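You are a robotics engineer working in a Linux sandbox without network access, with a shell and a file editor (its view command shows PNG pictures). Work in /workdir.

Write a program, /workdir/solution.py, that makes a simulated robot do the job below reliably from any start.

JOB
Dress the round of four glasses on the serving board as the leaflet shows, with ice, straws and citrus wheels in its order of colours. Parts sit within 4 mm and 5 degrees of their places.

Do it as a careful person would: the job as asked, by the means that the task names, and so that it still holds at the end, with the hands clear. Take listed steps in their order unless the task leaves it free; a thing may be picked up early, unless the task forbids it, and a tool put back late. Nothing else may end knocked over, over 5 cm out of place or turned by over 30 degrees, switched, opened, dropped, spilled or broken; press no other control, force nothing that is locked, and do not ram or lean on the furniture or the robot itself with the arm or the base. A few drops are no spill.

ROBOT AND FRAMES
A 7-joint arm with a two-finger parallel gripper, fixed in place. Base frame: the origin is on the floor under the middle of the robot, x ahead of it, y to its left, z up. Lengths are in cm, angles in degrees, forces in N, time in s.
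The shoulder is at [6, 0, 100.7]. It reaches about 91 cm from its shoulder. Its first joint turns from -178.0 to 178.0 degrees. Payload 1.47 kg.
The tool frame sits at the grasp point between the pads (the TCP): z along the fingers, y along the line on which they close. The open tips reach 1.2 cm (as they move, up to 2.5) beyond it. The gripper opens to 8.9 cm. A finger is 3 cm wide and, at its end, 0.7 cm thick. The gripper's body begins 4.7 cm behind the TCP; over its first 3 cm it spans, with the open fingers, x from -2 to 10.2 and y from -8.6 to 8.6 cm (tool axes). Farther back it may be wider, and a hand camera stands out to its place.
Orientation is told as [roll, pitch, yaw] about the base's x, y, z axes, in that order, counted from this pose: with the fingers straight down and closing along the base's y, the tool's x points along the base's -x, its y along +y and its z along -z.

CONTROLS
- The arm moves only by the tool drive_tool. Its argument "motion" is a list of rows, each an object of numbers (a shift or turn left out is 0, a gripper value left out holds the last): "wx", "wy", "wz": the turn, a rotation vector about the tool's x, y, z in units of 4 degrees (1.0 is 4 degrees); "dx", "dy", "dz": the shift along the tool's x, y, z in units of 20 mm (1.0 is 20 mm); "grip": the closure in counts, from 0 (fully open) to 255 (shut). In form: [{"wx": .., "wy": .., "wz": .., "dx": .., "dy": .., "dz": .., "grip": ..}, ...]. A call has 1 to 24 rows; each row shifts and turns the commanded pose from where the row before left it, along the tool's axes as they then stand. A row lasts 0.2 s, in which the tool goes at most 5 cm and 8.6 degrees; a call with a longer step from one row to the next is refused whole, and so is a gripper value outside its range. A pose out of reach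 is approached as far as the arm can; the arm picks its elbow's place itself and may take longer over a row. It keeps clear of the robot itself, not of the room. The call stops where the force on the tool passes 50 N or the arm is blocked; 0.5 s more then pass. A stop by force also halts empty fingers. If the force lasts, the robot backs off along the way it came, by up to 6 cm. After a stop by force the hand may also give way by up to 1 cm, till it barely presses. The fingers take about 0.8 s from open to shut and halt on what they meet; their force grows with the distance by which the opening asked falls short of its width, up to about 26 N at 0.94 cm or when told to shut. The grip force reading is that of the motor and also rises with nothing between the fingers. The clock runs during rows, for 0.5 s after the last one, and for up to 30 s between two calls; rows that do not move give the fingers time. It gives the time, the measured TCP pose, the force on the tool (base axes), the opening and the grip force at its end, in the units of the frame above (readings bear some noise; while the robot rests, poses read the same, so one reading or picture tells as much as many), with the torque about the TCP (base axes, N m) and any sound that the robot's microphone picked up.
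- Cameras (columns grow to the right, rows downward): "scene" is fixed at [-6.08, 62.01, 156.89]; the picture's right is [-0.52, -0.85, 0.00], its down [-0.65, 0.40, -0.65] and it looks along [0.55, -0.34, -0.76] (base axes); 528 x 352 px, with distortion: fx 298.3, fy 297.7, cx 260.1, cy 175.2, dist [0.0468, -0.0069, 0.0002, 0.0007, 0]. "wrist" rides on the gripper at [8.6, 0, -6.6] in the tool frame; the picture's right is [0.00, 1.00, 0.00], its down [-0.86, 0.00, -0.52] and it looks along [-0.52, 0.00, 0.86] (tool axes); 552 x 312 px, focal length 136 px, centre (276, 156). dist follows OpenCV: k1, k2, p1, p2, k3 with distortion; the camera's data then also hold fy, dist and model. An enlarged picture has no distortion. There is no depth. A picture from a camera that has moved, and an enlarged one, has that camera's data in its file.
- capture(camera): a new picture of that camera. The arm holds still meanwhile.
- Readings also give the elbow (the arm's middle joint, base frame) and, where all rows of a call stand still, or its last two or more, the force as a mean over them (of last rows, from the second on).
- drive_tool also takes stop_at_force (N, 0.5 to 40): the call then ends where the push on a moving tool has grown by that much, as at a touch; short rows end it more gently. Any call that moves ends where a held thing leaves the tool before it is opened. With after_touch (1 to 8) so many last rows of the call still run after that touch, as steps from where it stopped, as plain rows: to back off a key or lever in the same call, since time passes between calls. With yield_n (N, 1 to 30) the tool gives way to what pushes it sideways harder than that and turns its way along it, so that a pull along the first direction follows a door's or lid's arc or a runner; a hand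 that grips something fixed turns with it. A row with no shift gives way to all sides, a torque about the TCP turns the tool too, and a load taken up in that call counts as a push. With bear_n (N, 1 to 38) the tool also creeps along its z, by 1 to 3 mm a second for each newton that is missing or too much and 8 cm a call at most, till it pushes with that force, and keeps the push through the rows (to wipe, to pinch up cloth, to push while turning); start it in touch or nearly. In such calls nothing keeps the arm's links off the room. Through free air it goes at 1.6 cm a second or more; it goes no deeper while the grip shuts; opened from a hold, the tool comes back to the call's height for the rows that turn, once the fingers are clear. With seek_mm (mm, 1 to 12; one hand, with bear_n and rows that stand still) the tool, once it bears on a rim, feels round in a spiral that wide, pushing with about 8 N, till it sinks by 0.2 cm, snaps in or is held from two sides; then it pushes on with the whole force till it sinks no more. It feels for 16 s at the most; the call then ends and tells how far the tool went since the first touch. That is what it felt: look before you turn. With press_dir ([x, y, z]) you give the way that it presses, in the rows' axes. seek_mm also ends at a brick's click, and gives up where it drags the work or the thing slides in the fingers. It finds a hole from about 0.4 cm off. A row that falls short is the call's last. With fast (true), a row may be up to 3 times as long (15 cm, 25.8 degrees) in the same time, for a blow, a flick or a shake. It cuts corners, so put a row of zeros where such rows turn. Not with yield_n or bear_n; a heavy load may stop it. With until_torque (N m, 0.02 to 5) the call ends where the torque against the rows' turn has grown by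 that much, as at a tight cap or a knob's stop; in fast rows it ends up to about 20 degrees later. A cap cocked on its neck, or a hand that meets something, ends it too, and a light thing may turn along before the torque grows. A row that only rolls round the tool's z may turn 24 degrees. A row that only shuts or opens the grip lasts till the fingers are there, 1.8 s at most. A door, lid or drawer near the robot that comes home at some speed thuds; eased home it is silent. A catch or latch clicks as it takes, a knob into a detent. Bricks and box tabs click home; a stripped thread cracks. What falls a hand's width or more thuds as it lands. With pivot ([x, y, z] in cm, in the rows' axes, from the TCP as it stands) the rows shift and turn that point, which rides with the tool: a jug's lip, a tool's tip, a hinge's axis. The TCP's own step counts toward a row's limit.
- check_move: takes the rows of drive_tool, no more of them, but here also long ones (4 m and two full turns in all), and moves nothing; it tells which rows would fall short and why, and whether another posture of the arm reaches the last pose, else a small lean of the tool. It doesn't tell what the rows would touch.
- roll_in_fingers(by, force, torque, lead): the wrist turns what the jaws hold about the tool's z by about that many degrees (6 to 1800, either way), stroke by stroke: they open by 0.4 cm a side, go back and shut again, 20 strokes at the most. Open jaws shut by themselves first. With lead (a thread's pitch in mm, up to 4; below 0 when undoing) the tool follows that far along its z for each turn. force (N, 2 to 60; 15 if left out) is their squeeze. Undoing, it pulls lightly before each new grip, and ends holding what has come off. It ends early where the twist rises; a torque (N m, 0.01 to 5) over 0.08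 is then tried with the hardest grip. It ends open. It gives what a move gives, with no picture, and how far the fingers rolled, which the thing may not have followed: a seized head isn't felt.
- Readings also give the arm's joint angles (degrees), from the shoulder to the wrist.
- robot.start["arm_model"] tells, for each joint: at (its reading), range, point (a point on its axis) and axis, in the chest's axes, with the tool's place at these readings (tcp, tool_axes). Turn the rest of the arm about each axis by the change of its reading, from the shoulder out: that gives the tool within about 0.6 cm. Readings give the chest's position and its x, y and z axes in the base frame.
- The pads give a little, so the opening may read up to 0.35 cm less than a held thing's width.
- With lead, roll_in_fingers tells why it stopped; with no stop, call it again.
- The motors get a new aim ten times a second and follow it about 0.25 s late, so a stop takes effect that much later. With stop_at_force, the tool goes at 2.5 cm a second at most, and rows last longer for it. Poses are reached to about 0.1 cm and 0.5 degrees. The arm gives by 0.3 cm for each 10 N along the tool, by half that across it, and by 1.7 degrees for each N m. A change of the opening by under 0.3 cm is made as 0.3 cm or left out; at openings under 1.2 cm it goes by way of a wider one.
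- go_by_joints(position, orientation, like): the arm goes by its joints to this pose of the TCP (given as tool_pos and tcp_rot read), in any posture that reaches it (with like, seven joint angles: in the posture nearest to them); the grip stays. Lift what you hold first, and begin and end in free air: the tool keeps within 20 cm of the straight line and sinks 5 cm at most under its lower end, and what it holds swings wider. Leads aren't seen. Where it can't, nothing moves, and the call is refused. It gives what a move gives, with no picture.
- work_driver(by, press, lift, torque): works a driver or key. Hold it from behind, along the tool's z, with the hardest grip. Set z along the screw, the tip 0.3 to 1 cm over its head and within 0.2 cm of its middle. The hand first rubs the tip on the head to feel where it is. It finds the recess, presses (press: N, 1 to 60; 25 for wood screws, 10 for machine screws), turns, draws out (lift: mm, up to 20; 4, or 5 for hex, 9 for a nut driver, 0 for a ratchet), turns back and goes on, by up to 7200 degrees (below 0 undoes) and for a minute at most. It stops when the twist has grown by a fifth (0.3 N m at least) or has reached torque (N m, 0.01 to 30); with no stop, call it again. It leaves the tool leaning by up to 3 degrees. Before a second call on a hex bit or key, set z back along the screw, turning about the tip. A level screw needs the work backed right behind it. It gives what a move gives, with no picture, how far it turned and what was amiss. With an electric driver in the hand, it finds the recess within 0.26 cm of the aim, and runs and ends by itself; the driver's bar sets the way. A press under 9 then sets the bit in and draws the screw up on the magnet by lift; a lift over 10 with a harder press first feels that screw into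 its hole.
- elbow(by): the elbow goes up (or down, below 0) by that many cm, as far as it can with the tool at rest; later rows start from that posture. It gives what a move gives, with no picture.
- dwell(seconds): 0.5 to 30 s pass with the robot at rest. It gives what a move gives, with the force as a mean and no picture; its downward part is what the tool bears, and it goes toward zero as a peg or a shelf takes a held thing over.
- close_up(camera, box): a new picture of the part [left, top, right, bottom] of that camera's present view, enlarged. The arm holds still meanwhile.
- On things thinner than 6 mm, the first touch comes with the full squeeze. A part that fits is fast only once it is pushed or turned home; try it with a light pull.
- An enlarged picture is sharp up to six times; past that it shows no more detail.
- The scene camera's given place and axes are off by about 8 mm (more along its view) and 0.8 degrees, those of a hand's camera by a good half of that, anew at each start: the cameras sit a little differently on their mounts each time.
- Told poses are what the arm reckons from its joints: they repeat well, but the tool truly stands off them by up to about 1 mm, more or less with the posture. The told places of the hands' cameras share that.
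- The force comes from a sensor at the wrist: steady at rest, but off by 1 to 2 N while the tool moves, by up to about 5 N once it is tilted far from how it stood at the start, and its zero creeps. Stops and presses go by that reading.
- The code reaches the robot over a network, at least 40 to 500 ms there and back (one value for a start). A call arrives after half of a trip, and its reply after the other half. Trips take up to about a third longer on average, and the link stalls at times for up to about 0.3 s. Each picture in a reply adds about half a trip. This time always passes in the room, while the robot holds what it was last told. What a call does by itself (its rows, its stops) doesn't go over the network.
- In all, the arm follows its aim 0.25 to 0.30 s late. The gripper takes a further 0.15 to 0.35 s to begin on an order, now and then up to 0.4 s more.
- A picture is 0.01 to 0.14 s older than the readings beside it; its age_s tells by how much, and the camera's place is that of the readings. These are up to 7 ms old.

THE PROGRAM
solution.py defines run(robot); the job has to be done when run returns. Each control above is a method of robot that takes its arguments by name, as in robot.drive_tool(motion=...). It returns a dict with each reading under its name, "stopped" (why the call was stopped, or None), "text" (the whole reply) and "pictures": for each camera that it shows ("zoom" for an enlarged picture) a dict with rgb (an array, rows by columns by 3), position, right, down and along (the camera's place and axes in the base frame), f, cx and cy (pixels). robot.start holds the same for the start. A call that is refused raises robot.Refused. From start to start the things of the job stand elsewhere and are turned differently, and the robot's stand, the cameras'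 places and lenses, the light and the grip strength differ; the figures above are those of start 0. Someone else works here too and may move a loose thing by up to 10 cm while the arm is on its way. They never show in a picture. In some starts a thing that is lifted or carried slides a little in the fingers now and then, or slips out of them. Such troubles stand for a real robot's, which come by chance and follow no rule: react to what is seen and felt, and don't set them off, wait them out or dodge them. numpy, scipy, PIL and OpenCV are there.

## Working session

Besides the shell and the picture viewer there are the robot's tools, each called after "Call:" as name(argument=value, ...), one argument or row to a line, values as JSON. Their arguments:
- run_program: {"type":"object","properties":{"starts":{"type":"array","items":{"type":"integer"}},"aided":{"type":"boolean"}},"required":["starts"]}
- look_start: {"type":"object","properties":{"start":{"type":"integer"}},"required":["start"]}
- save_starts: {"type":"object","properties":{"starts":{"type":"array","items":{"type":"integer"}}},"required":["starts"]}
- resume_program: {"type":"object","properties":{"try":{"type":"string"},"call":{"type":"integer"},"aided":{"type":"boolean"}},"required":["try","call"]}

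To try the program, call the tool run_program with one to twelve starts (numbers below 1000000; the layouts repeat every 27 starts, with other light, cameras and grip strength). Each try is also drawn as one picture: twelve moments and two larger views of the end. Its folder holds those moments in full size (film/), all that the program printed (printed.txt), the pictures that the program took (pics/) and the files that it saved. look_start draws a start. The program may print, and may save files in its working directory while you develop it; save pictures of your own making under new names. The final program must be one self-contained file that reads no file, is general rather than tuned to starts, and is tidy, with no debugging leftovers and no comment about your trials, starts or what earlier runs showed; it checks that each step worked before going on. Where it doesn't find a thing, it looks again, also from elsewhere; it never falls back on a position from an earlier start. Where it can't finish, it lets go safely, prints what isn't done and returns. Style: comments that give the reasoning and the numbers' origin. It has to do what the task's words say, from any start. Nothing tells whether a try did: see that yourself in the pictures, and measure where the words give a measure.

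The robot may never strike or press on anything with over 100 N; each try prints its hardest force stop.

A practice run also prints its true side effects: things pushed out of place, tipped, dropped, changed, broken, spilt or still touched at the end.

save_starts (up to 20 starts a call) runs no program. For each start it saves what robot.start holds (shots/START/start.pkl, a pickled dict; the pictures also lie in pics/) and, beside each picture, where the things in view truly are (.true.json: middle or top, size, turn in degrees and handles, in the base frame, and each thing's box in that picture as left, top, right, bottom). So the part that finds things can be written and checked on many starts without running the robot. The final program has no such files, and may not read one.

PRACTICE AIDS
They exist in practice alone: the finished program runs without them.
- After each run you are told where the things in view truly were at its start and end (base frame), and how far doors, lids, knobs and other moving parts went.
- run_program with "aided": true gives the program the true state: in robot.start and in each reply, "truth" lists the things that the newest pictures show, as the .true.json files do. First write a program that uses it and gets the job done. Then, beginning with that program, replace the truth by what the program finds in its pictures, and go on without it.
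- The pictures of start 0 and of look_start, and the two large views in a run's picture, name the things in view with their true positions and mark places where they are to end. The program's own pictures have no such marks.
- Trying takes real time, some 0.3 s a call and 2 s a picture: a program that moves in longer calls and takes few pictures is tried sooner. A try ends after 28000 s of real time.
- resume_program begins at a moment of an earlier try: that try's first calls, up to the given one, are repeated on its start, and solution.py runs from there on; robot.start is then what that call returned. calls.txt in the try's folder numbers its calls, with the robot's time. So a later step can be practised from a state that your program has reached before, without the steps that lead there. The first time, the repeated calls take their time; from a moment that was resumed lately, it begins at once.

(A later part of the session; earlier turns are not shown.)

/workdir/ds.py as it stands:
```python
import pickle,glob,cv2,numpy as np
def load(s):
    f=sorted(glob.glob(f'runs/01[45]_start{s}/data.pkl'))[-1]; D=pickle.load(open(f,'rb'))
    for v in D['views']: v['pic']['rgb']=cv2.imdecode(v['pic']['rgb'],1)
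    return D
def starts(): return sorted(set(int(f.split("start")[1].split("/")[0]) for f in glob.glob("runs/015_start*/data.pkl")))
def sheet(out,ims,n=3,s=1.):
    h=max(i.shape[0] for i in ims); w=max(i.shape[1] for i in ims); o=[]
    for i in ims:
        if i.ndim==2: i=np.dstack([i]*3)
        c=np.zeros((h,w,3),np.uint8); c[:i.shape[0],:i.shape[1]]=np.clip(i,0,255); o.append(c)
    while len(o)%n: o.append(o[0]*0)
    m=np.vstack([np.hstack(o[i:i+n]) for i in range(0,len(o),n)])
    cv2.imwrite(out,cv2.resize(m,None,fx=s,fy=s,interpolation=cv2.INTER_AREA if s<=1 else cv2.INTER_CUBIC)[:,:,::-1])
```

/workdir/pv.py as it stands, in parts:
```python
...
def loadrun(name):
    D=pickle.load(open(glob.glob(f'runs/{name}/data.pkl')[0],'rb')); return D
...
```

```bash
cd /workdir && cat src/j_job.py dev.py build.py pv.py
```

```text
# ---------------------------------------------------------------------------------------------
# The job
# ---------------------------------------------------------------------------------------------
class Job:
    """Dresses the round.  `round[index]` holds, by kind, the parts that are in that place."""

    def __init__(self, robot):
        self.room = Room()
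        self.arm = Arm(robot, self.room)
        self.finder, self.hand = Finder(self.arm), Hand(self.arm)
        self.round = [{} for _ in range(4)]
        self.colours = {}

    @property
    def board(self):
        return self.finder.board.pose

    def place(self, kind, index):
        """Where a part belongs.  All but the glass go by the glass's rim, as it was last measured."""
        if kind == "glass":
            return upright(self.board([recess_x(index), 0, GLASS_H - RECESS_DEPTH]), self.board.yaw)
        floor = GLASS_FLOOR - GLASS_H
        at = {"ice": [*ICE_AT, floor + ICE_H], "straw": [*STRAW_AT, floor + STRAW_H],
              "wheel": [*WHEEL_AT, -WHEEL_HANG]}[kind]
        rim = at_height(self.round[index]["glass"].pose.p, self.place("glass", index).p[2])
        return upright(rim, self.board.yaw) @ Pose(at)

    def goals(self, kind, index):
        """The ways in which a part may be turned in its place, each with a cost."""
        place, angles = self.place(kind, index), np.arange(0, 360, 180 if kind == "wheel" else 15)
        costs = np.zeros(len(angles))
        if kind == "ice":
            # The fingers don't fit into the glass beside the block, so it is let go over the rim.
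            place = place.lifted_to(self.place("glass", index).p[2] + 2.5)
            costs = (angles % 90 != 0) * 0.8 + np.abs(wrap(angles, 90)) / 100
        if kind == "straw":
            # Fingers that close along the board hold the straw upright where it has no support.
            costs = 0.6 * np.abs(np.cos(np.radians(angles)))
        return [(cost, place.nudged([0, 0, 0, 0, 0, angle])) for cost, angle in zip(costs, angles)]

    def fetch(self, kind, index):
        if not self.arm.held:
            colour = self.colours[kind][index] if kind in self.colours else None
            self.hand.pick(self.finder.locate(kind, colour), self.goals(kind, index))

    def let_go(self, index):
        thing = self.arm.held
        thing.served, self.round[index][thing.kind] = True, thing
        self.hand.release()

    def check_rim(self, index):
        """Measure the rim from where the hand hovers, so that the camera's error cancels."""
        glass = self.round[index]["glass"]
        view = self.arm.picture(glass.pose.p, 4)
        pose, support = refit([view], glass, [0.5, 0.5, 0.02, 0.02, 0.02, 0], 0.6 * view.pixels_per_cm(glass.pose.p))
        if support < 0.35:
            raise Trouble("the glass is not where it was")
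        glass.pose = upright(pose.p)

    # ----- glasses -----
    def serve_glass(self, index):
        arm, hand = self.arm, self.hand
        self.fetch("glass", index)
        yaw = hand.carry(self.goals("glass", index), RECESS_DEPTH + SLIDE + 2).yaw
        hand.regard()
        view = arm.picture(self.board([recess_x(index), 0, 0]), 11)
        board, _, support = fit_board([view], self.board, reaches=(6, 4, 2, 2))
        if mean_support(support) < 0.3:
            raise Trouble("the board is not where it was")
        self.finder.board.pose = board
        seat = upright(self.place("glass", index).p, yaw)
        # The recess leaves about 2 mm all round.  A foot that lands on its edge tries again nearby.
        for offset in [0 * UP, *(0.2 * heading(np.arange(0, 360, 90.0))), *(0.35 * heading(np.arange(45, 405, 45.0)))]:
            if hand.lower(seat.shifted(offset), RECESS_DEPTH + 0.8, 4, 0.6) < RECESS_DEPTH / 2:
                return self.let_go(index)
            arm.slide(arm.pose.shifted(UP * 0.7))
        raise Trouble("the glass would not go into its recess")

    # ----- ice -----
    def serve_ice(self, index):
        arm, hand = self.arm, self.hand
        if "ice" not in self.round[index]:
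            self.fetch("ice", index)
            yaw = hand.carry(self.goals("ice", index), ICE_H + 1).yaw
            hand.regard()
            self.check_rim(index)
            rim = self.round[index]["glass"].pose.p
            goal = upright(at_height(self.place("ice", index).p, rim[2]), yaw)
            lowest = hand.tool_for(goal)(pad_points(arm.width))[:, 2].min()
            goal = goal.shifted(UP * (rim[2] + 0.3 - lowest))
            if hand.lower(goal, ICE_H + 1 - (goal.p[2] - rim[2]), 3, 0.0) > 0.4:
                raise Trouble("the ice block met the rim")
            self.let_go(index)
            self.round[index]["ice"].pose = goal.lifted_to(self.place("ice", index).p[2])
        for _ in range(6):
            shift, twist = self.check_ice(index)
            if np.linalg.norm(shift) < 0.17 and abs(twist) < 2.2:
                return
            self.nudge_ice(index, shift, twist)
        raise Trouble("the ice block would not sit square")

    def check_ice(self, index):
        """The shift and the turn that would bring the block to its place."""
        glass, ice = self.round[index]["glass"], self.round[index]["ice"]
        views = self.arm.look_twice(glass.pose([0, 0, -1.5]), 4, glass.pose.p[2] + 17, 4)
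        pose, support = refit(views, glass, [0.5, 0.5, 0.2, 0.02, 0.02, 0], 12)
        if support < 0.4:
            raise Trouble("the glass is not where it was")
        glass.pose = upright(pose.p)
        place = self.place("ice", index)
        fits = [fit_ice(views, upright(place.p, ice.pose.yaw + angle), [0.4, 0.4, 0.1, 0.1, 0.1, 15], 10)
                for angle in (0, -15, 15, -30, 30, 45)]
        pose, support = max(fits, key=lambda fit: mean_support(fit[1]))
        if mean_support(support) < 0.4:
            raise Trouble("the ice block can't be made out in the glass")
        ice.pose = pose
        return (place.p - pose.p) * [1, 1, 0], wrap(place.yaw - pose.yaw, 90)

    def nudge_ice(self, index, shift, twist):
        """Set the shut fingertips on the block, and slide and turn it by friction."""
        arm, ice = self.arm, self.round[index]["ice"]
        top = at_height(ice.pose.p, self.place("ice", index).p[2])
        tools = [Pose(top + UP * fingertip(0), tool_axes(arm.outward(top) + side - twist / 2, 0))
                 for side in range(-90, 91, 15)]
        costs = arm.judge(tools, 0, [ice]) + 0.05 * np.linspace(-1, 1, len(tools)) ** 2
        tool = tools[int(np.argmin(costs))]
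        arm.grip(0)
        arm.travel(tool.shifted(UP * 6))
        arm.slide(tool.shifted(UP * 0.6), touch=3, step=0.5)
        if not arm.slide(tool.shifted(-UP * 0.6), touch=2, step=0.1):
            raise Trouble("the fingers felt no ice block in the glass")
        # The arm gives 0.3 cm for 10 N, so 0.15 cm more adds about 5 N.
        pressing = arm.pose.shifted(-UP * 0.15)
        arm.slide(pressing)
        arm.slide(Pose(arm.pose.p + shift, turn(UP * twist) @ arm.pose.R), step=0.05, turning=1.5)
        arm.slide(arm.pose.shifted(UP * 6), step=1.0)
        ice.pose = upright(ice.pose.p + shift, ice.pose.yaw + twist)

    # ----- straws -----
    def serve_straw(self, index):
        arm, hand = self.arm, self.hand
        if "straw" in self.round[index]:
            if self.straw_is_right(index):
                return
            straw = self.round[index].pop("straw")
            straw.served = False
            hand.pick(straw, self.goals("straw", index))
            arm.slide(arm.pose.shifted(straw.pose.axis * 7), step=0.8)
        self.fetch("straw", index)
        depth = GLASS_H - GLASS_FLOOR
        yaw = hand.carry(self.goals("straw", index), depth + SLIDE + 1).yaw
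        hand.regard()
        self.check_rim(index)
        goal = upright(self.place("straw", index).p - 0.05 * self.board.R[:, 1], yaw)
        if hand.lower(goal, depth + 0.7, 1.5, 0.8) > 1.5:
            arm.slide(hand.tool_for(goal).shifted(UP * (depth + 2)))
            raise Trouble("the straw met the rim or the ice")
        self.let_go(index)
        if not self.straw_is_right(index):
            raise Trouble("the straw leans")

    def straw_is_right(self, index):
        glass, straw = self.round[index]["glass"], self.round[index]["straw"]
        place = self.place("straw", index)
        views = self.arm.look_twice(place([0, 0, -4]), 6, place.p[2] + 16, 6, 6)
        pose, support = refit(views, glass, [0.5, 0.5, 0.2, 0.02, 0.02, 0], 10)
        if support > 0.4:
            glass.pose = upright(pose.p)
        place = self.place("straw", index)
        foot = place.nudged([0, 0, -STRAW_H, 0, 0, 0])
        fits = [fit_straw(views, foot.nudged([0, 0, 0, 0, lean, 0]) @ Pose(UP * STRAW_H), straw.colour,
                          [0.7, 0.7, 0.3, 3, 3], 12) for lean in (0, -4, 4, -8, 8)]
        pose, support = max(fits, key=lambda fit: mean_support(fit[1]))
        if mean_support(support) < 0.4:
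            raise Trouble("the straw can't be made out in the glass")
        straw.pose = pose
        return pose.tilt < 3.5 and apart(straw.middle, place.p) < 0.3

    # ----- wheels -----
    def serve_wheel(self, index):
        arm, hand = self.arm, self.hand
        self.fetch("wheel", index)
        yaw = hand.carry(self.goals("wheel", index), 9).yaw
        hand.regard()
        self.check_rim(index)
        goal = upright(self.place("wheel", index).p, yaw)
        slit = WHEEL_R + WHEEL_HANG
        for offset in 0, 0.12, -0.12, 0.24, -0.24:
            if hand.lower(goal.shifted(offset * self.board.R[:, 0]), slit + 0.7, 1.5, 0.5) < 0.8:
                return self.let_go(index)
            arm.slide(arm.pose.lifted_to(hand.tool_for(goal).p[2] + slit + 0.7))
        raise Trouble("the wheel's slit would not go over the rim")

    # ----- the whole -----
    def insist(self, step, index):
        for _ in range(5):
            try:
                step(index)
                return True
            except Trouble as trouble:
                print(f"Glass {index + 1}: {trouble}.")
                self.recover(trouble)
        return False

    def recover(self, trouble):
        arm = self.arm
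        if isinstance(trouble, Slipped):
            thing, thing.pose = arm.held, self.hand.held_pose()
            arm.held = None
        if not arm.held:
            arm.grip(min(arm.width + 1.5, OPEN))
        arm.slide(arm.pose.shifted(UP * 5))

    def run(self):
        self.finder.find_board()
        self.colours["straw"], self.colours["wheel"] = self.finder.read(self.finder.survey())
        for step in self.serve_glass, self.serve_ice, self.serve_straw, self.serve_wheel:
            for index in range(4):
                if step == self.serve_wheel and not self.colours["wheel"][index]:
                    continue
                if not self.insist(step, index):
                    return
        self.arm.look(self.board.p + 10 * UP, 12, self.board.p + 45 * UP)


def run(robot):
    Job(robot).run()


# ======================= DEV WRAPPER (never part of the final program) =======================
import pickle as _pk, time as _tm, traceback as _tb
_run=run
class _Dev:
    truth=[]; job=None; log=[]; n=0; clock=0; pics=0; cases=[]; views=[]
_D=_Dev
class _Robot:
    def __init__(s,r): s._r=r; s.start=r.start; s.Refused=r.Refused; _D.truth=list(r.start.get('truth',[]))
    def __getattr__(s,name):
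        def f(**k):
            if _last: _flush()
            try: r=getattr(s._r,name)(**k)
            except s.Refused as e: _p('REFUSED',name,e,_f(k.get('like',0),0)); raise
            if name=='go_by_joints' and np.abs(np.subtract(r['joint angles'],k['like'])).max()>6: _p('LIKE',_f(k['like'],0),'got',_f(r['joint angles'],0))
            _D.n+=1; _D.clock=r.get('clock',_D.clock)
            if r.get('pictures'): _D.pics+=1
            if 'truth' in r and r.get('pictures'): _D.truth=r['truth']
            _D.log.append(dict(n=_D.n,name=name,args=k,**{a:b for a,b in r.items() if a not in('pictures','truth')}))
            if r.get('stopped') and 'as much as' not in r['stopped']: _p('STOP',r['stopped'])
            return r
        return f
_out=open('log.txt','w')
_last=[]
def _p(*a):
    if _last: _flush()
    print('[%d p%d %.0fs]'%(_D.n,_D.pics,_D.clock),*a,file=_out,flush=True)
def _flush():
    L=_last[:]; del _last[:]; best={}
    for e in L:
        k=(e[1],e[2],tuple(e[3]))
        if k not in best: best[k]=e
        elif e[0]>best[k][0]+.01: best[k]=e[:5]+(best[k][5],)+e[6:]
    for _,kind,ctx,ids,sup,p0,p1 in best.values():
        _p('   fit',kind,ctx,ids,'sup',_f(sup),'mv',_f(p0.inverse()(p1.p)),'rot',_f(turn_of(p0.R.T@p1.R),1),_err(kind,p1))
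_f=lambda v,n=2:' '.join('%.*f'%(n,x) for x in np.atleast_1d(v))
_NM={'glass':'glass','ice':'ice b','straw':'cocktail straw','wheel':'wheel','board':'board'}
def _pol(a,p): return np.array([a.outward(p.p),apart(p.p,a.shoulder),p.p[2],a.twist(p),np.degrees(np.arcsin(p.R[2,0]))])
def _true(kind,mid):
    c=[t for t in _D.truth if _NM[kind] in t['name']]
    return min(c,key=lambda t:np.linalg.norm(t['centre']-mid)) if c else None
def _err(kind,pose,R=None):
    mid=Thing(kind,pose).middle; t=_true(kind,mid)
    if t is None: return ''
    e=mid-t['centre']
    if R is None: R=upright(0*UP,_pol(_D.job.arm,_D.job.arm.pose)[[0,3]].sum()).R
    return 'err %s tilt %.1f/%d'%(_f(e@R),pose.tilt,t['tilt'])+(' yaw %.1f'%wrap(pose.yaw-t['yaw'],90) if kind in('ice','wheel','board') else '')
_vi=View.__init__
def _vinit(s,picture,mount=np.zeros(6)):
    _vi(s,picture,mount); s.id=len(_D.views)
    pic={k:v for k,v in picture.items() if k!='rgb'}; pic['png']=cv2.imencode('.png',picture['rgb'])[1]
    a=_D.job.arm if _D.job else None
    _D.views.append(dict(pic=pic,mount=np.array(mount),truth=_D.truth,n=_D.n,tool=a and (a.pose.p,a.pose.R),width=a and a.width))
View.__init__=_vinit
_ctx=[]
def _wrapfit(name,kind):
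    g=globals(); f=g[name]
    def w(views,pose,*a,**k):
        r=f(views,pose,*a,**k)
        if _ctx and _ctx[-1] not in('take_stock','survey'):
            _D.cases.append(dict(ctx=_ctx[-1],kind=kind,views=[v.id for v in views],pose=(pose.p,pose.R),a=a,k=k,out=(r[0].p,r[0].R),sup=r[-1]))
            _last.append((np.nanmean(np.r_[r[-1],0]),kind,_ctx[-1],[v.id for v in views][-2:],r[-1][-2:],pose,r[0]))
            if 0: _p('   fit',kind,_ctx[-1],'v',[v.id for v in views][-2:],'sup',_f(r[-1][-2:]),'moved',_f(pose.inverse()(r[0].p)),'rot',_f(turn_of(pose.R.T@r[0].R),1),_err(kind,r[0]))
        return r
    g[name]=w
for _n,_k in(('fit_glass','glass'),('fit_ice','ice'),('fit_straw','straw'),('fit_wheel','wheel'),('fit_board','board')): _wrapfit(_n,_k)
def _hook(cls,name,after=None,before=None):
    if not hasattr(cls,name): return
    f=getattr(cls,name)
    def w(s,*a,**k):
        _ctx.append(name)
        if before: before(s,*a,**k)
        try: r=f(s,*a,**k)
        except Trouble as e:
            if not hasattr(e,'seen'): e.seen=1; _p('TROUBLE in',name,e)
            raise
        finally: _ctx.pop()
        if after: after(s,r,*a,**k)
        return r
    setattr(cls,name,w)
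def _stock(s,r,views,area,parts):
    for k in parts: _p('  leads',k,_f([l[0] for l in s.leads[k]][:6]))
_hook(Finder,'take_stock',_stock)
_hook(Finder,'find_board',lambda s,r:_p('board',_f(s.board.pose.p),s.board.pose.yaw,'mount',_f(s.arm.mount)))
for _n in('survey','measure'): _hook(Finder,_n)
_hook(Finder,'read',lambda s,r,*a:_p('leaflet',r))
_hook(Hand,'choose',lambda s,r,t,g:_p(' choose',t,'polar',_f(_pol(s.arm,r[1]),0),'cost',_f(s.arm.judge([r[1]],GRIPS[t.kind].opening,[t]))))
_hook(Hand,'pick',lambda s,r,*a:_p(' picked w',s.arm.width))
_hook(Hand,'carry',lambda s,r,*a:_p(' carried polar',_f(_pol(s.arm,s.arm.pose),0)))
_hook(Hand,'regard')
_hook(Hand,'lower',lambda s,r,*a,**k:_p(' lower rest %.2f'%r,'F',_f(s.arm.force,1),'T',_f(s.arm.torque)))
_hook(Job,'check_ice',lambda s,r,i:_p(' ice off',_f(r[0]@s.board.R),'%.1f'%r[1]))
for _n in('check_rim','nudge_ice','straw_is_right','wheel_is_right','check_board'): _hook(Job,_n)
for _n in('serve_glass','serve_ice','serve_straw','serve_wheel'): _hook(Job,_n,before=lambda s,i,_n=_n:_p('==',_n,i))
_ji=Job.__init__
def _jinit(s,robot): _ji(s,robot); _D.job=s
Job.__init__=_jinit
def run(robot):
    t0=_tm.time()
    try: _run(_Robot(robot))
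    except Exception: print(_tb.format_exc()[-700:]); _p(_tb.format_exc())
    _pk.dump(dict(log=_D.log,cases=_D.cases,views=_D.views,start={k:v for k,v in robot.start.items() if k!='pictures'}),open('data.pkl','wb'))
    print('calls',_D.n,'pics',_D.pics,'clock %.0f real %.0f'%(_D.clock,_tm.time()-t0))
import glob,sys
src=''.join(open(f).read() for f in sorted(glob.glob('src/*.py')))
open('sol.py','w').write(src)
if 'dev' in sys.argv: open('solution.py','w').write(src+open('dev.py').read())
if 'final' in sys.argv: open('solution.py','w').write(src)
from sol import *
from ds import sheet
import pickle,glob
def loadrun(name):
    D=pickle.load(open(glob.glob(f'runs/{name}/data.pkl')[0],'rb')); return D
def getview(D,i):
    d=D['views'][i]
    if 'V' not in d:
        p=dict(d['pic']); p['rgb']=cv2.imdecode(p['png'],1); v=View(p,d['mount']); d['V']=v
        if d['tool'] is not None and 'dist' not in p:
            v.fingers=finger_mask(v,Pose(*d['tool']),d['width'])
    return d['V']
def dots(v,uv,k=1,col=(0,255,0),im=None):
    if im is None: im=np.ascontiguousarray(cv2.resize(v.rgb,None,fx=k,fy=k,interpolation=cv2.INTER_CUBIC))
    for p in uv: cv2.circle(im,tuple(np.round(((np.clip(p,-999,2000)+.5)*k-.5)*16).astype(int)),14,col,-1,cv2.LINE_AA,4)
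    return im
def model(v,kind,pose):
    if kind=='glass': return v.project(pose(circle(RIM_R,40)[0]))
    if kind=='ice': uv,n,u=block_outline(v,block_edges(.5),pose,True); u=u|block_outline(v,block_edges(.5),pose,False)[2]; return uv[u]
    if kind=='straw': uv,n,u,_=cylinder_outline(v,pose.p,pose.axis,STRAW_R,STRAW_H,np.linspace(0,19,20)); return uv[u]
    if kind=='wheel': a=pose.R[:,1]; uv,n,u,_=cylinder_outline(v,pose.p+a*WHEEL_T/2,a,WHEEL_R,WHEEL_T,np.linspace(.2,.5,4)); return uv[u]
    if kind=='board': return v.project(pose(board_edges()[0]))
def show(D,i,k=1):
    v=getview(D,i); im=dots(v,[],k)
    if v.fingers is not None:
        for c in cv2.findContours(np.uint8(v.fingers),cv2.RETR_LIST,cv2.CHAIN_APPROX_SIMPLE)[0]: cv2.polylines(im,[np.int32(c*k)],True,(0,160,255),1)
    last={}
    for c in D['cases']:
        if i in c['views'] and (c['kind'] not in last or np.nanmean(c['sup'])>np.nanmean(last[c['kind']]['sup'])): last[c['kind']]=c
    for c in last.values():
        dots(v,model(v,c['kind'],Pose(*c['pose'])),k,(255,0,0),im); dots(v,model(v,c['kind'],Pose(*c['out'])),k,(0,255,0),im)
    cv2.putText(im,str(i),(3,14),0,.5,(255,255,0),1); return im
if __name__=='__main__':
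    import sys
    ims=[]
    for a in sys.argv[1:]:
        if 'start' in a: D=loadrun(a)
        else: ims.append(show(D,int(a)))
    sheet('v/a.png',ims,3 if len(ims)>4 else 2,1 if len(ims)>4 else 1.4)
```

```bash
cd /workdir && grep -n "serve_straw" runs/018_start2/log.txt | head -3; awk '/== serve_straw 0/{f=1} f' runs/018_start2/log.txt | cut -c1-190
```

```text
117:[306 p78 464s] == serve_straw 0
128:[332 p85 506s] == serve_straw 1
137:[351 p90 531s] TROUBLE in serve_straw the straw met the rim or the ice
[306 p78 464s] == serve_straw 0
[310 p80 468s]    fit straw measure [80, 81] sup 0.92 0.94 mv -0.01 -0.03 -0.06 rot 0.4 -0.2 -0.0 err 0.05 -0.08 -0.21 tilt 0.2/0
[310 p80 468s]  choose green straw polar -41 58 94 -4 15 cost 0.00
[313 p81 471s]    fit straw pick [82] sup 0.90 mv -0.16 0.02 0.00 rot 0.1 -0.0 -0.0 err -0.11 -0.03 -0.21 tilt 0.1/0
[317 p81 479s]  picked w 0.68
[320 p81 485s]  carried polar 7 46 111 -7 15
[321 p82 485s]    fit straw regard [83] sup 0.97 mv -0.03 0.04 0.14 rot 0.2 -0.3 -0.0 err -0.07 -0.05 -0.15 tilt 0.3/0
[322 p83 485s]    fit glass check_rim [84] sup 0.93 mv -0.01 -0.01 -0.00 rot 0.0 0.0 -0.0 err 0.06 0.01 0.04 tilt 0.0/0
[326 p83 499s]  lower rest 0.01 F 0.2 -0.6 0.3 T 0.07 0.06 0.00
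[332 p85 506s]    fit glass straw_is_right [85, 86] sup 0.94 0.92 mv 0.02 0.02 -0.02 rot 0.0 0.0 -0.0 err 0.08 0.05 0.02 tilt 0.0/0
[332 p85 506s]    fit straw straw_is_right [85, 86] sup 0.92 0.96 mv -0.06 0.17 -0.04 rot -0.8 -0.4 0.0 err 0.07 0.05 -0.15 tilt 0.9/1
[332 p85 506s] == serve_straw 1
[336 p87 510s]    fit straw measure [87, 88] sup 0.98 0.84 mv 0.03 0.04 -0.07 rot 0.2 0.1 0.0 err 0.00 0.02 -0.18 tilt 0.2/0
[336 p87 510s]  choose orange straw polar -50 50 94 5 15 cost 0.00
[339 p88 513s]    fit straw pick [89] sup 0.96 mv -0.05 0.01 0.00 rot -0.0 -0.0 0.0 err -0.04 0.02 -0.18 tilt 0.2/0
[343 p88 521s]  picked w 0.68
[346 p88 527s]  carried polar -4 46 111 4 15
[347 p89 527s]    fit straw regard [90] sup 0.98 mv 0.05 0.02 -0.65 rot -0.0 0.6 -0.0 err -0.11 0.01 -0.79 tilt 0.8/0
[348 p90 527s]    fit glass check_rim [91] sup 0.93 mv -0.01 -0.02 -0.00 rot 0.0 0.0 -0.0 err 0.05 0.02 0.02 tilt 0.0/0
[350 p90 530s]  lower rest 12.17 F 0.3 -0.6 0.5 T 0.07 0.05 0.00
[351 p90 531s] TROUBLE in serve_straw the straw met the rim or the ice
[352 p90 532s] == serve_straw 1
[353 p90 533s]  carried polar -4 46 111 4 15
[354 p91 533s]    fit straw regard [92] sup 0.98 mv 0.05 0.02 -0.67 rot -0.0 0.6 -0.0 err -0.05 0.04 -0.88 tilt 0.8/0
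[355 p92 533s]    fit glass check_rim [93] sup 0.92 mv 0.01 0.02 -0.00 rot 0.0 0.0 -0.0 err 0.06 0.04 0.02 tilt 0.0/0
[357 p92 537s]  lower rest 12.14 F 0.2 -0.6 0.5 T 0.09 0.04 0.01
[358 p92 538s] TROUBLE in serve_straw the straw met the rim or the ice
[359 p92 539s] == serve_straw 1
[360 p92 540s]  carried polar -4 46 111 4 15
[361 p93 540s]    fit straw regard [94] sup 0.97 mv 0.13 -0.01 -0.48 rot -0.0 0.9 -0.0 err -0.06 0.01 -0.67 tilt 1.1/0
[362 p94 540s]    fit glass check_rim [95] sup 0.92 mv 0.01 0.00 -0.00 rot 0.0 0.0 -0.0 err 0.07 0.04 0.02 tilt 0.0/0
[366 p94 555s]  lower rest -0.60 F 0.3 -0.6 0.6 T 0.08 0.08 0.00
[372 p96 561s]    fit glass straw_is_right [96, 97] sup 0.93 0.93 mv 0.02 -0.03 -0.01 rot 0.0 0.0 0.0 err 0.09 -0.01 0.01 tilt 0.0/0
[372 p96 561s]    fit straw straw_is_right [96, 97] sup 0.98 0.88 mv -0.06 -0.06 -0.01 rot 0.1 0.1 -0.0 err 0.09 -0.04 -0.11 tilt 0.2/0
[372 p96 561s] == serve_straw 2
[376 p98 566s]    fit straw measure [98, 99] sup 0.92 0.96 mv 0.01 -0.02 0.23 rot 0.4 -0.2 -0.0 err -0.00 -0.01 -0.16 tilt 0.1/0
[376 p98 566s]  choose blue straw polar -37 62 94 7 15 cost 0.00
[379 p99 570s]    fit straw pick [100] sup 1.00 mv -0.10 -0.00 0.00 rot 0.0 -0.0 0.0 err -0.11 -0.00 -0.16 tilt 0.1/0
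[383 p99 578s]  picked w 0.68
[386 p99 583s]  carried polar -14 47 111 14 15
[387 p100 583s]    fit straw regard [101] sup 0.98 mv -0.01 0.03 -0.90 rot 0.2 0.7 0.0 err -0.17 0.02 -1.00 tilt 0.7/0
[388 p101 583s]    fit glass check_rim [102] sup 0.93 mv -0.00 0.02 -0.00 rot 0.0 -0.0 -0.0 err 0.05 0.01 0.03 tilt 0.0/0
[390 p101 587s]  lower rest 12.16 F 0.4 -0.6 0.0 T 0.08 0.06 -0.01
[391 p101 588s] TROUBLE in serve_straw the straw met the rim or the ice
[392 p101 589s] == serve_straw 2
[393 p101 590s]  carried polar -14 47 111 15 15
[394 p102 590s]    fit straw regard [103] sup 0.97 mv -0.01 0.01 0.02 rot -0.2 0.1 -0.0 err -0.12 0.05 -0.16 tilt 0.0/0
[395 p103 590s]    fit glass check_rim [104] sup 0.93 mv -0.03 -0.02 -0.00 rot 0.0 -0.0 0.0 err 0.02 -0.02 0.03 tilt 0.0/0
[397 p103 593s]  lower rest 12.22 F 0.3 -0.6 0.5 T 0.07 0.04 0.00
[398 p103 594s] TROUBLE in serve_straw the straw met the rim or the ice
[399 p103 595s] == serve_straw 2
[400 p103 596s]  carried polar -15 47 111 15 15
[401 p104 596s]    fit straw regard [105] sup 1.00 mv -0.01 0.00 -0.01 rot 0.0 0.0 -0.0 err -0.13 -0.03 -0.23 tilt 0.1/0
[402 p105 596s]    fit glass check_rim [106] sup 0.93 mv 0.01 -0.01 -0.00 rot 0.0 0.0 -0.0 err 0.03 -0.02 0.03 tilt 0.0/0
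[406 p105 610s]  lower rest -0.07 F 0.2 -0.7 0.6 T 0.12 0.06 0.01
[412 p107 617s]    fit glass straw_is_right [107, 108] sup 0.93 0.93 mv 0.03 0.02 -0.02 rot -0.0 0.0 0.0 err 0.07 -0.01 0.01 tilt 0.0/0
[412 p107 617s]    fit straw straw_is_right [107, 108] sup 0.92 0.92 mv 0.06 -0.00 -0.03 rot -0.2 0.2 0.0 err -0.02 -0.03 -0.14 tilt 0.3/0
[412 p107 617s] == serve_straw 3
[416 p109 621s]    fit straw measure [109, 110] sup 0.98 0.94 mv -0.03 -0.00 0.05 rot -0.0 -0.1 -0.0 err 0.01 -0.02 -0.01 tilt 0.1/0
[416 p109 621s]  choose yellow straw polar -45 53 94 0 15 cost 0.00
[419 p110 625s]    fit straw pick [111] sup 0.94 mv 0.08 -0.05 0.00 rot 0.2 -0.0 0.0 err 0.10 -0.04 -0.01 tilt 0.1/0
[423 p110 634s]  picked w 0.68
[424 p110 635s] LIKE -27 -6 0 101 7 72 -29 got -34 -6 6 101 8 72 -29
[426 p110 638s]  carried polar -24 50 111 24 15
[427 p111 638s]    fit straw regard [112] sup 0.95 mv 0.09 -0.02 -0.78 rot 0.2 0.8 0.0 err -0.01 -0.01 -0.76 tilt 1.1/1
[428 p112 638s]    fit glass check_rim [113] sup 0.92 mv -0.02 0.01 -0.00 rot 0.0 -0.0 0.0 err 0.07 0.01 0.03 tilt 0.0/0
[432 p112 651s]  lower rest 0.11 F 0.2 -0.7 0.7 T 0.11 0.05 0.00
[438 p114 658s]    fit glass straw_is_right [114, 115] sup 0.95 0.93 mv 0.05 -0.03 -0.04 rot 0.0 0.0 0.0 err 0.12 -0.01 -0.01 tilt 0.0/0
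[438 p114 658s]    fit straw straw_is_right [114, 115] sup 0.98 0.92 mv -0.08 -0.11 0.02 rot 0.6 0.3 0.0 err 0.15 0.01 -0.09 tilt 0.6/0
[438 p114 658s] == serve_wheel 0
[442 p116 662s]    fit wheel measure [116, 117] sup 0.95 0.85 mv 0.04 0.01 0.08 rot 0.2 -0.0 -0.0 err 0.01 -0.01 0.02 tilt 0.1/0 yaw -0.3
[442 p116 662s]  choose green wheel polar -33 57 82 -57 10 cost 0.04
[446 p117 669s]    fit wheel pick [118] sup 0.93 mv 0.04 0.01 -0.00 rot 0.0 -0.0 -0.1 err 0.05 0.02 0.02 tilt 0.1/0 yaw -0.4
[450 p117 676s]  picked w 0.68
[453 p117 682s]  carried polar 3 44 100 87 10
[454 p118 682s]    fit wheel regard [119] sup 0.74 mv -0.13 0.03 -0.28 rot -0.0 -0.0 0.0 err -0.08 0.03 -0.20 tilt 0.2/1 yaw 0.3
[455 p119 682s]    fit glass check_rim [120] sup 0.90 mv -0.02 -0.03 -0.00 rot -0.0 -0.0 -0.0 err -0.00 -0.07 0.02 tilt 0.0/0
[458 p119 690s]  lower rest -0.18 F 0.5 0.3 0.7 T -0.04 0.10 -0.02
[460 p119 693s] == serve_wheel 1
[466 p121 699s]    fit wheel measure [121, 122] sup 1.00 0.97 mv -0.01 0.05 0.16 rot -0.1 -0.0 -0.2 err -0.04 0.02 0.08 tilt 0.1/0 yaw -0.3
[466 p121 699s]  choose orange wheel polar -42 46 82 -47 10 cost 0.10
[470 p122 704s]    fit wheel pick [123] sup 0.90 mv 0.09 0.03 -0.00 rot -0.0 0.0 0.1 err 0.05 0.03 0.08 tilt 0.1/0 yaw -0.2
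[474 p122 710s]  picked w 0.68
[477 p122 717s]  carried polar -8 45 100 98 10
[478 p123 717s]    fit wheel regard [124] sup 0.75 mv -0.14 0.05 -0.43 rot -0.0 0.0 0.0 err -0.08 0.02 -0.28 tilt 0.1/0 yaw -0.7
[479 p124 717s]    fit glass check_rim [125] sup 0.85 mv -0.05 -0.01 0.00 rot -0.0 0.0 0.0 err 0.01 -0.04 0.01 tilt 0.0/0
[482 p124 724s]  lower rest 0.16 F 0.6 0.6 0.9 T 0.00 0.11 0.00
[484 p124 727s] == serve_wheel 3
[488 p126 732s]    fit wheel measure [126, 127] sup 0.93 1.00 mv 0.03 0.04 0.15 rot -0.0 -0.0 0.4 err -0.02 0.01 0.10 tilt 0.1/0 yaw -0.1
[488 p126 732s]  choose yellow wheel polar -37 51 82 -52 10 cost 0.05
[489 p126 734s] LIKE -34 5 0 116 -10 54 61 got -41 5 7 116 -11 54 62
[492 p127 738s]    fit wheel pick [128] sup 1.00 mv 0.06 0.02 0.00 rot -0.0 0.0 0.2 err 0.04 0.02 0.10 tilt 0.1/0 yaw 0.0
[496 p127 745s]  picked w 0.68
[498 p127 751s]  carried polar -28 50 100 118 10
[499 p128 751s]    fit wheel regard [129] sup 1.00 mv 0.01 0.03 -0.06 rot -0.0 -0.0 0.0 err 0.07 0.03 0.02 tilt 0.1/0 yaw 0.2
[500 p129 751s]    fit glass check_rim [130] sup 0.92 mv -0.05 0.01 -0.00 rot 0.0 0.0 0.0 err -0.01 -0.07 -0.01 tilt 0.0/0
[503 p129 758s]  lower rest 0.13 F 0.6 0.4 0.7 T 0.00 0.13 -0.01
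```

```bash
cd /workdir && cat > t1.py <<'EOF'
from pv import *
D=loadrun('018_start2')
for e in D['log']:
    if e['n'] in (350,357,390,397,365,366,325,326,502,503,504,505): 
        print(e['n'],e['name'],{k:v for k,v in e['args'].items() if k!='motion'},len(e['args'].get('motion',[])),e['text'][:420].replace('\n',' | '))
for i,v in enumerate(D['views']):
    if i>=113:
        print(i,v['n'],[(t['name'][:8],np.round(t['centre'],2).tolist(),t['tilt']) for t in v['truth'] if ('straw' in t['name'] or 'glass' in t['name']) and t['centre'][1]<-17 and t['centre'][1]>-24])
EOF
python t1.py
```

```text
325 drive_tool {'stop_at_force': 1.5} 18 clock: 496.7 | tool_pos: [51.82, 5.41, 95.87] | tcp_rot: [0.0, 15.0, 179.8] | contact_force: [0.4, -0.5, 0.0] | ft_torque: [0.07, 0.05, 0.0] | grip_width: 0.64 | grasp_force: 5.3 | joint angles: [6.7, -10.7, 0.7, 134.6, -2.7, 41.2, 9.4] | elbow: [5.69, 0.02, 130.51] | joints allow a turn about the tool's z of: [170.0, -190.0] | chest position: [0.01, 0.0, 100.7] | chest axes: [[1.0, 0.0, 0.0], [0.0, 1.0, 0.0], [0.0, 0.0, 1.0]]
326 drive_tool {'stop_at_force': 1.5} 14 clock: 499.0 | tool_pos: [51.81, 5.41, 95.35] | tcp_rot: [0.0, 14.9, 179.8] | contact_force: [0.2, -0.6, 0.3] | ft_torque: [0.07, 0.06, 0.0] | grip_width: 0.64 | grasp_force: 5.7 | joint angles: [6.7, -10.3, 0.7, 135.1, -2.8, 40.4, 9.4] | elbow: [5.91, 0.11, 130.51] | joints allow a turn about the tool's z of: [170.0, -190.0] | chest position: [0.01, 0.0, 100.7] | chest axes: [[1.0, 0.0, 0.0], [0.0, 1.0, 0.0], [0.0, 0.0, 1.0]] | stopped in 
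350 drive_tool {'stop_at_force': 1.5} 24 clock: 530.3 | tool_pos: [51.64, -3.17, 107.68] | tcp_rot: [-0.1, 15.1, -179.8] | contact_force: [0.3, -0.6, 0.5] | ft_torque: [0.07, 0.05, 0.0] | grip_width: 0.68 | grasp_force: 5.4 | joint angles: [-4.6, -16.1, 0.0, 120.1, 1.6, 60.9, -5.4] | elbow: [2.92, 0.3, 130.29] | joints allow a turn about the tool's z of: [190.0, -180.0] | chest position: [0.01, 0.0, 100.7] | chest axes: [[1.0, 0.0, 0.0], [0.0, 1.0, 0.0], [0.0, 0.0, 1.0]] | stopped
357 drive_tool {'stop_at_force': 1.5} 24 clock: 536.6 | tool_pos: [51.63, -3.22, 107.67] | tcp_rot: [-0.1, 15.3, 180.0] | contact_force: [0.2, -0.6, 0.5] | ft_torque: [0.09, 0.04, 0.01] | grip_width: 0.68 | grasp_force: 5.5 | joint angles: [-4.5, -16.3, -0.1, 120.3, 1.5, 60.7, -5.2] | elbow: [2.79, 0.21, 130.29] | joints allow a turn about the tool's z of: [190.0, -180.0] | chest position: [0.01, 0.0, 100.7] | chest axes: [[1.0, 0.0, 0.0], [0.0, 1.0, 0.0], [0.0, 0.0, 1.0]] | stopp
365 drive_tool {'stop_at_force': 1.5} 18 clock: 551.3 | tool_pos: [51.47, -3.14, 96.42] | tcp_rot: [0.0, 15.9, -180.0] | contact_force: [0.4, -0.6, 0.0] | ft_torque: [0.08, 0.06, 0.01] | grip_width: 0.68 | grasp_force: 4.8 | joint angles: [-4.1, -12.8, -0.2, 136.1, 1.8, 40.8, -5.6] | elbow: [4.61, 0.1, 130.42] | joints allow a turn about the tool's z of: [190.0, -180.0] | chest position: [0.01, 0.0, 100.7] | chest axes: [[1.0, 0.0, 0.0], [0.0, 1.0, 0.0], [0.0, 0.0, 1.0]]
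366 drive_tool {'stop_at_force': 1.5} 13 clock: 554.8 | tool_pos: [51.43, -3.12, 95.4] | tcp_rot: [0.0, 15.9, -180.0] | contact_force: [0.3, -0.6, 0.6] | ft_torque: [0.08, 0.08, 0.0] | grip_width: 0.68 | grasp_force: 5.6 | joint angles: [-4.1, -12.1, -0.2, 137.3, 1.8, 38.9, -5.6] | elbow: [5.0, 0.0, 130.49] | joints allow a turn about the tool's z of: [190.0, -210.0] | chest position: [0.01, 0.0, 100.7] | chest axes: [[1.0, 0.0, 0.0], [0.0, 1.0, 0.0], [0.0, 0.0, 1.0]] | stopped in
390 drive_tool {'stop_at_force': 1.5} 24 clock: 586.7 | tool_pos: [51.68, -11.85, 107.64] | tcp_rot: [0.3, 15.0, -179.9] | contact_force: [0.4, -0.6, 0.0] | ft_torque: [0.08, 0.06, -0.01] | grip_width: 0.68 | grasp_force: 5.4 | joint angles: [-15.9, -13.0, -0.3, 117.1, 4.4, 61.5, -17.9] | elbow: [4.59, 0.41, 130.41] | joints allow a turn about the tool's z of: [200.0, -160.0] | chest position: [0.01, 0.0, 100.7] | chest axes: [[1.0, 0.0, 0.0], [0.0, 1.0, 0.0], [0.0, 0.0, 1.0]] | s
397 drive_tool {'stop_at_force': 1.5} 24 clock: 593.1 | tool_pos: [51.65, -11.91, 107.68] | tcp_rot: [-0.1, 15.3, 180.0] | contact_force: [0.3, -0.6, 0.5] | ft_torque: [0.07, 0.04, 0.0] | grip_width: 0.68 | grasp_force: 5.6 | joint angles: [-15.5, -13.2, -1.0, 117.3, 4.7, 61.2, -18.2] | elbow: [4.5, 0.29, 130.39] | joints allow a turn about the tool's z of: [200.0, -160.0] | chest position: [0.01, 0.0, 100.7] | chest axes: [[1.0, 0.0, 0.0], [0.0, 1.0, 0.0], [0.0, 0.0, 1.0]] | stop
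502 drive_tool {'stop_at_force': 1.5} 11 clock: 756.0 | tool_pos: [50.18, -23.09, 91.95] | tcp_rot: [0.2, 9.9, -90.5] | contact_force: [0.7, 0.5, 0.4] | ft_torque: [0.03, 0.12, 0.0] | grip_width: 0.68 | grasp_force: 4.3 | joint angles: [-31.4, 11.6, 0.2, 110.0, 9.6, 63.6, -125.3] | elbow: [15.41, -5.71, 128.31] | joints allow a turn about the tool's z of: [300.0, -50.0] | chest position: [0.01, 0.0, 100.7] | chest axes: [[1.0, 0.0, 0.0], [0.0, 1.0, 0.0], [0.0, 0.0, 1.0]]
503 drive_tool {'stop_at_force': 1.5} 11 clock: 758.0 | tool_pos: [50.18, -23.03, 91.57] | tcp_rot: [0.1, 10.1, -90.3] | contact_force: [0.6, 0.4, 0.7] | ft_torque: [0.0, 0.13, -0.01] | grip_width: 0.68 | grasp_force: 4.0 | joint angles: [-31.4, 12.0, 0.2, 110.1, 9.7, 63.3, -125.6] | elbow: [15.58, -5.81, 128.3] | joints allow a turn about the tool's z of: [310.0, -50.0] | chest position: [0.01, 0.0, 100.7] | chest axes: [[1.0, 0.0, 0.0], [0.0, 1.0, 0.0], [0.0, 0.0, 1.0]] | stoppe
504 drive_tool {} 1 clock: 759.3 | tool_pos: [50.22, -23.12, 91.56] | tcp_rot: [0.1, 10.1, -90.3] | contact_force: [0.8, 0.0, 0.3] | mean force: [0.66, 0.05, 0.46] | ft_torque: [-0.01, 0.12, -0.01] | grip_width: 1.48 | grasp_force: 0.0 | joint angles: [-31.4, 12.2, 0.2, 109.9, 9.7, 63.4, -125.6] | elbow: [15.69, -5.89, 128.2] | joints allow a turn about the tool's z of: [310.0, -50.0] | chest position: [0.01, 0.0, 100.7] | chest axes: [[1.0, 0.0, 0.0], [0.0, 1
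505 drive_tool {} 5 clock: 761.0 | tool_pos: [50.18, -23.11, 95.81] | tcp_rot: [0.2, 10.0, -90.3] | contact_force: [0.9, 0.1, 0.4] | ft_torque: [-0.03, 0.13, -0.01] | grip_width: 1.48 | grasp_force: 0.1 | joint angles: [-31.4, 9.7, 0.0, 106.0, 9.2, 69.7, -124.7] | elbow: [14.6, -5.3, 128.72] | joints allow a turn about the tool's z of: [300.0, -50.0] | chest position: [0.01, 0.0, 100.7] | chest axes: [[1.0, 0.0, 0.0], [0.0, 1.0, 0.0], [0.0, 0.0, 1.0]]
113 428 [('collins ', [50.1, -20.3, 81.9], 0), ('cocktail', [52.0, -20.3, 101.6], 1)]
114 436 [('collins ', [50.1, -20.3, 81.9], 0), ('cocktail', [52.0, -20.2, 85.9], 0)]
115 438 [('collins ', [50.1, -20.3, 81.9], 0), ('cocktail', [52.0, -20.2, 85.9], 0)]
116 440 [('collins ', [50.1, -20.3, 81.9], 0), ('cocktail', [52.0, -20.2, 85.9], 0)]
117 442 [('collins ', [50.1, -20.3, 81.9], 0), ('cocktail', [52.0, -20.2, 85.9], 0)]
118 446 [('collins ', [50.1, -20.3, 81.9], 0), ('cocktail', [52.0, -20.2, 85.9], 0)]
119 454 [('collins ', [50.1, -20.3, 81.9], 0), ('cocktail', [52.0, -20.2, 85.9], 0)]
120 455 [('collins ', [50.1, -20.3, 81.9], 0), ('cocktail', [52.0, -20.2, 85.9], 0)]
121 464 [('collins ', [50.1, -20.3, 81.9], 0), ('cocktail', [52.0, -20.2, 85.9], 0)]
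122 466 [('collins ', [50.1, -20.3, 81.9], 0), ('cocktail', [52.0, -20.2, 85.9], 0)]
123 470 [('collins ', [50.1, -20.3, 81.9], 0), ('cocktail', [52.0, -20.2, 85.9], 0)]
124 478 [('collins ', [50.1, -20.3, 81.9], 0), ('cocktail', [52.0, -20.2, 85.9], 0)]
125 479 [('collins ', [50.1, -20.3, 81.9], 0), ('cocktail', [52.0, -20.2, 85.9], 0)]
126 486 [('collins ', [50.1, -20.3, 81.9], 0), ('cocktail', [52.0, -20.2, 85.9], 0)]
127 488 [('collins ', [50.1, -20.3, 81.9], 0), ('cocktail', [52.0, -20.2, 85.9], 0)]
128 492 [('collins ', [50.1, -20.3, 81.9], 0), ('cocktail', [52.0, -20.2, 85.9], 0)]
129 499 [('collins ', [50.1, -20.3, 81.9], 0), ('cocktail', [52.0, -20.2, 85.9], 0)]
130 500 [('collins ', [50.1, -20.3, 81.9], 0), ('cocktail', [52.0, -20.2, 85.9], 0)]
131 508 [('collins ', [50.2, -20.3, 81.9], 0), ('cocktail', [51.8, -19.3, 85.9], 6)]
```

```bash
cd /workdir && python pv.py 018_start2 90 101 119 129
```

```text
(no output)
```

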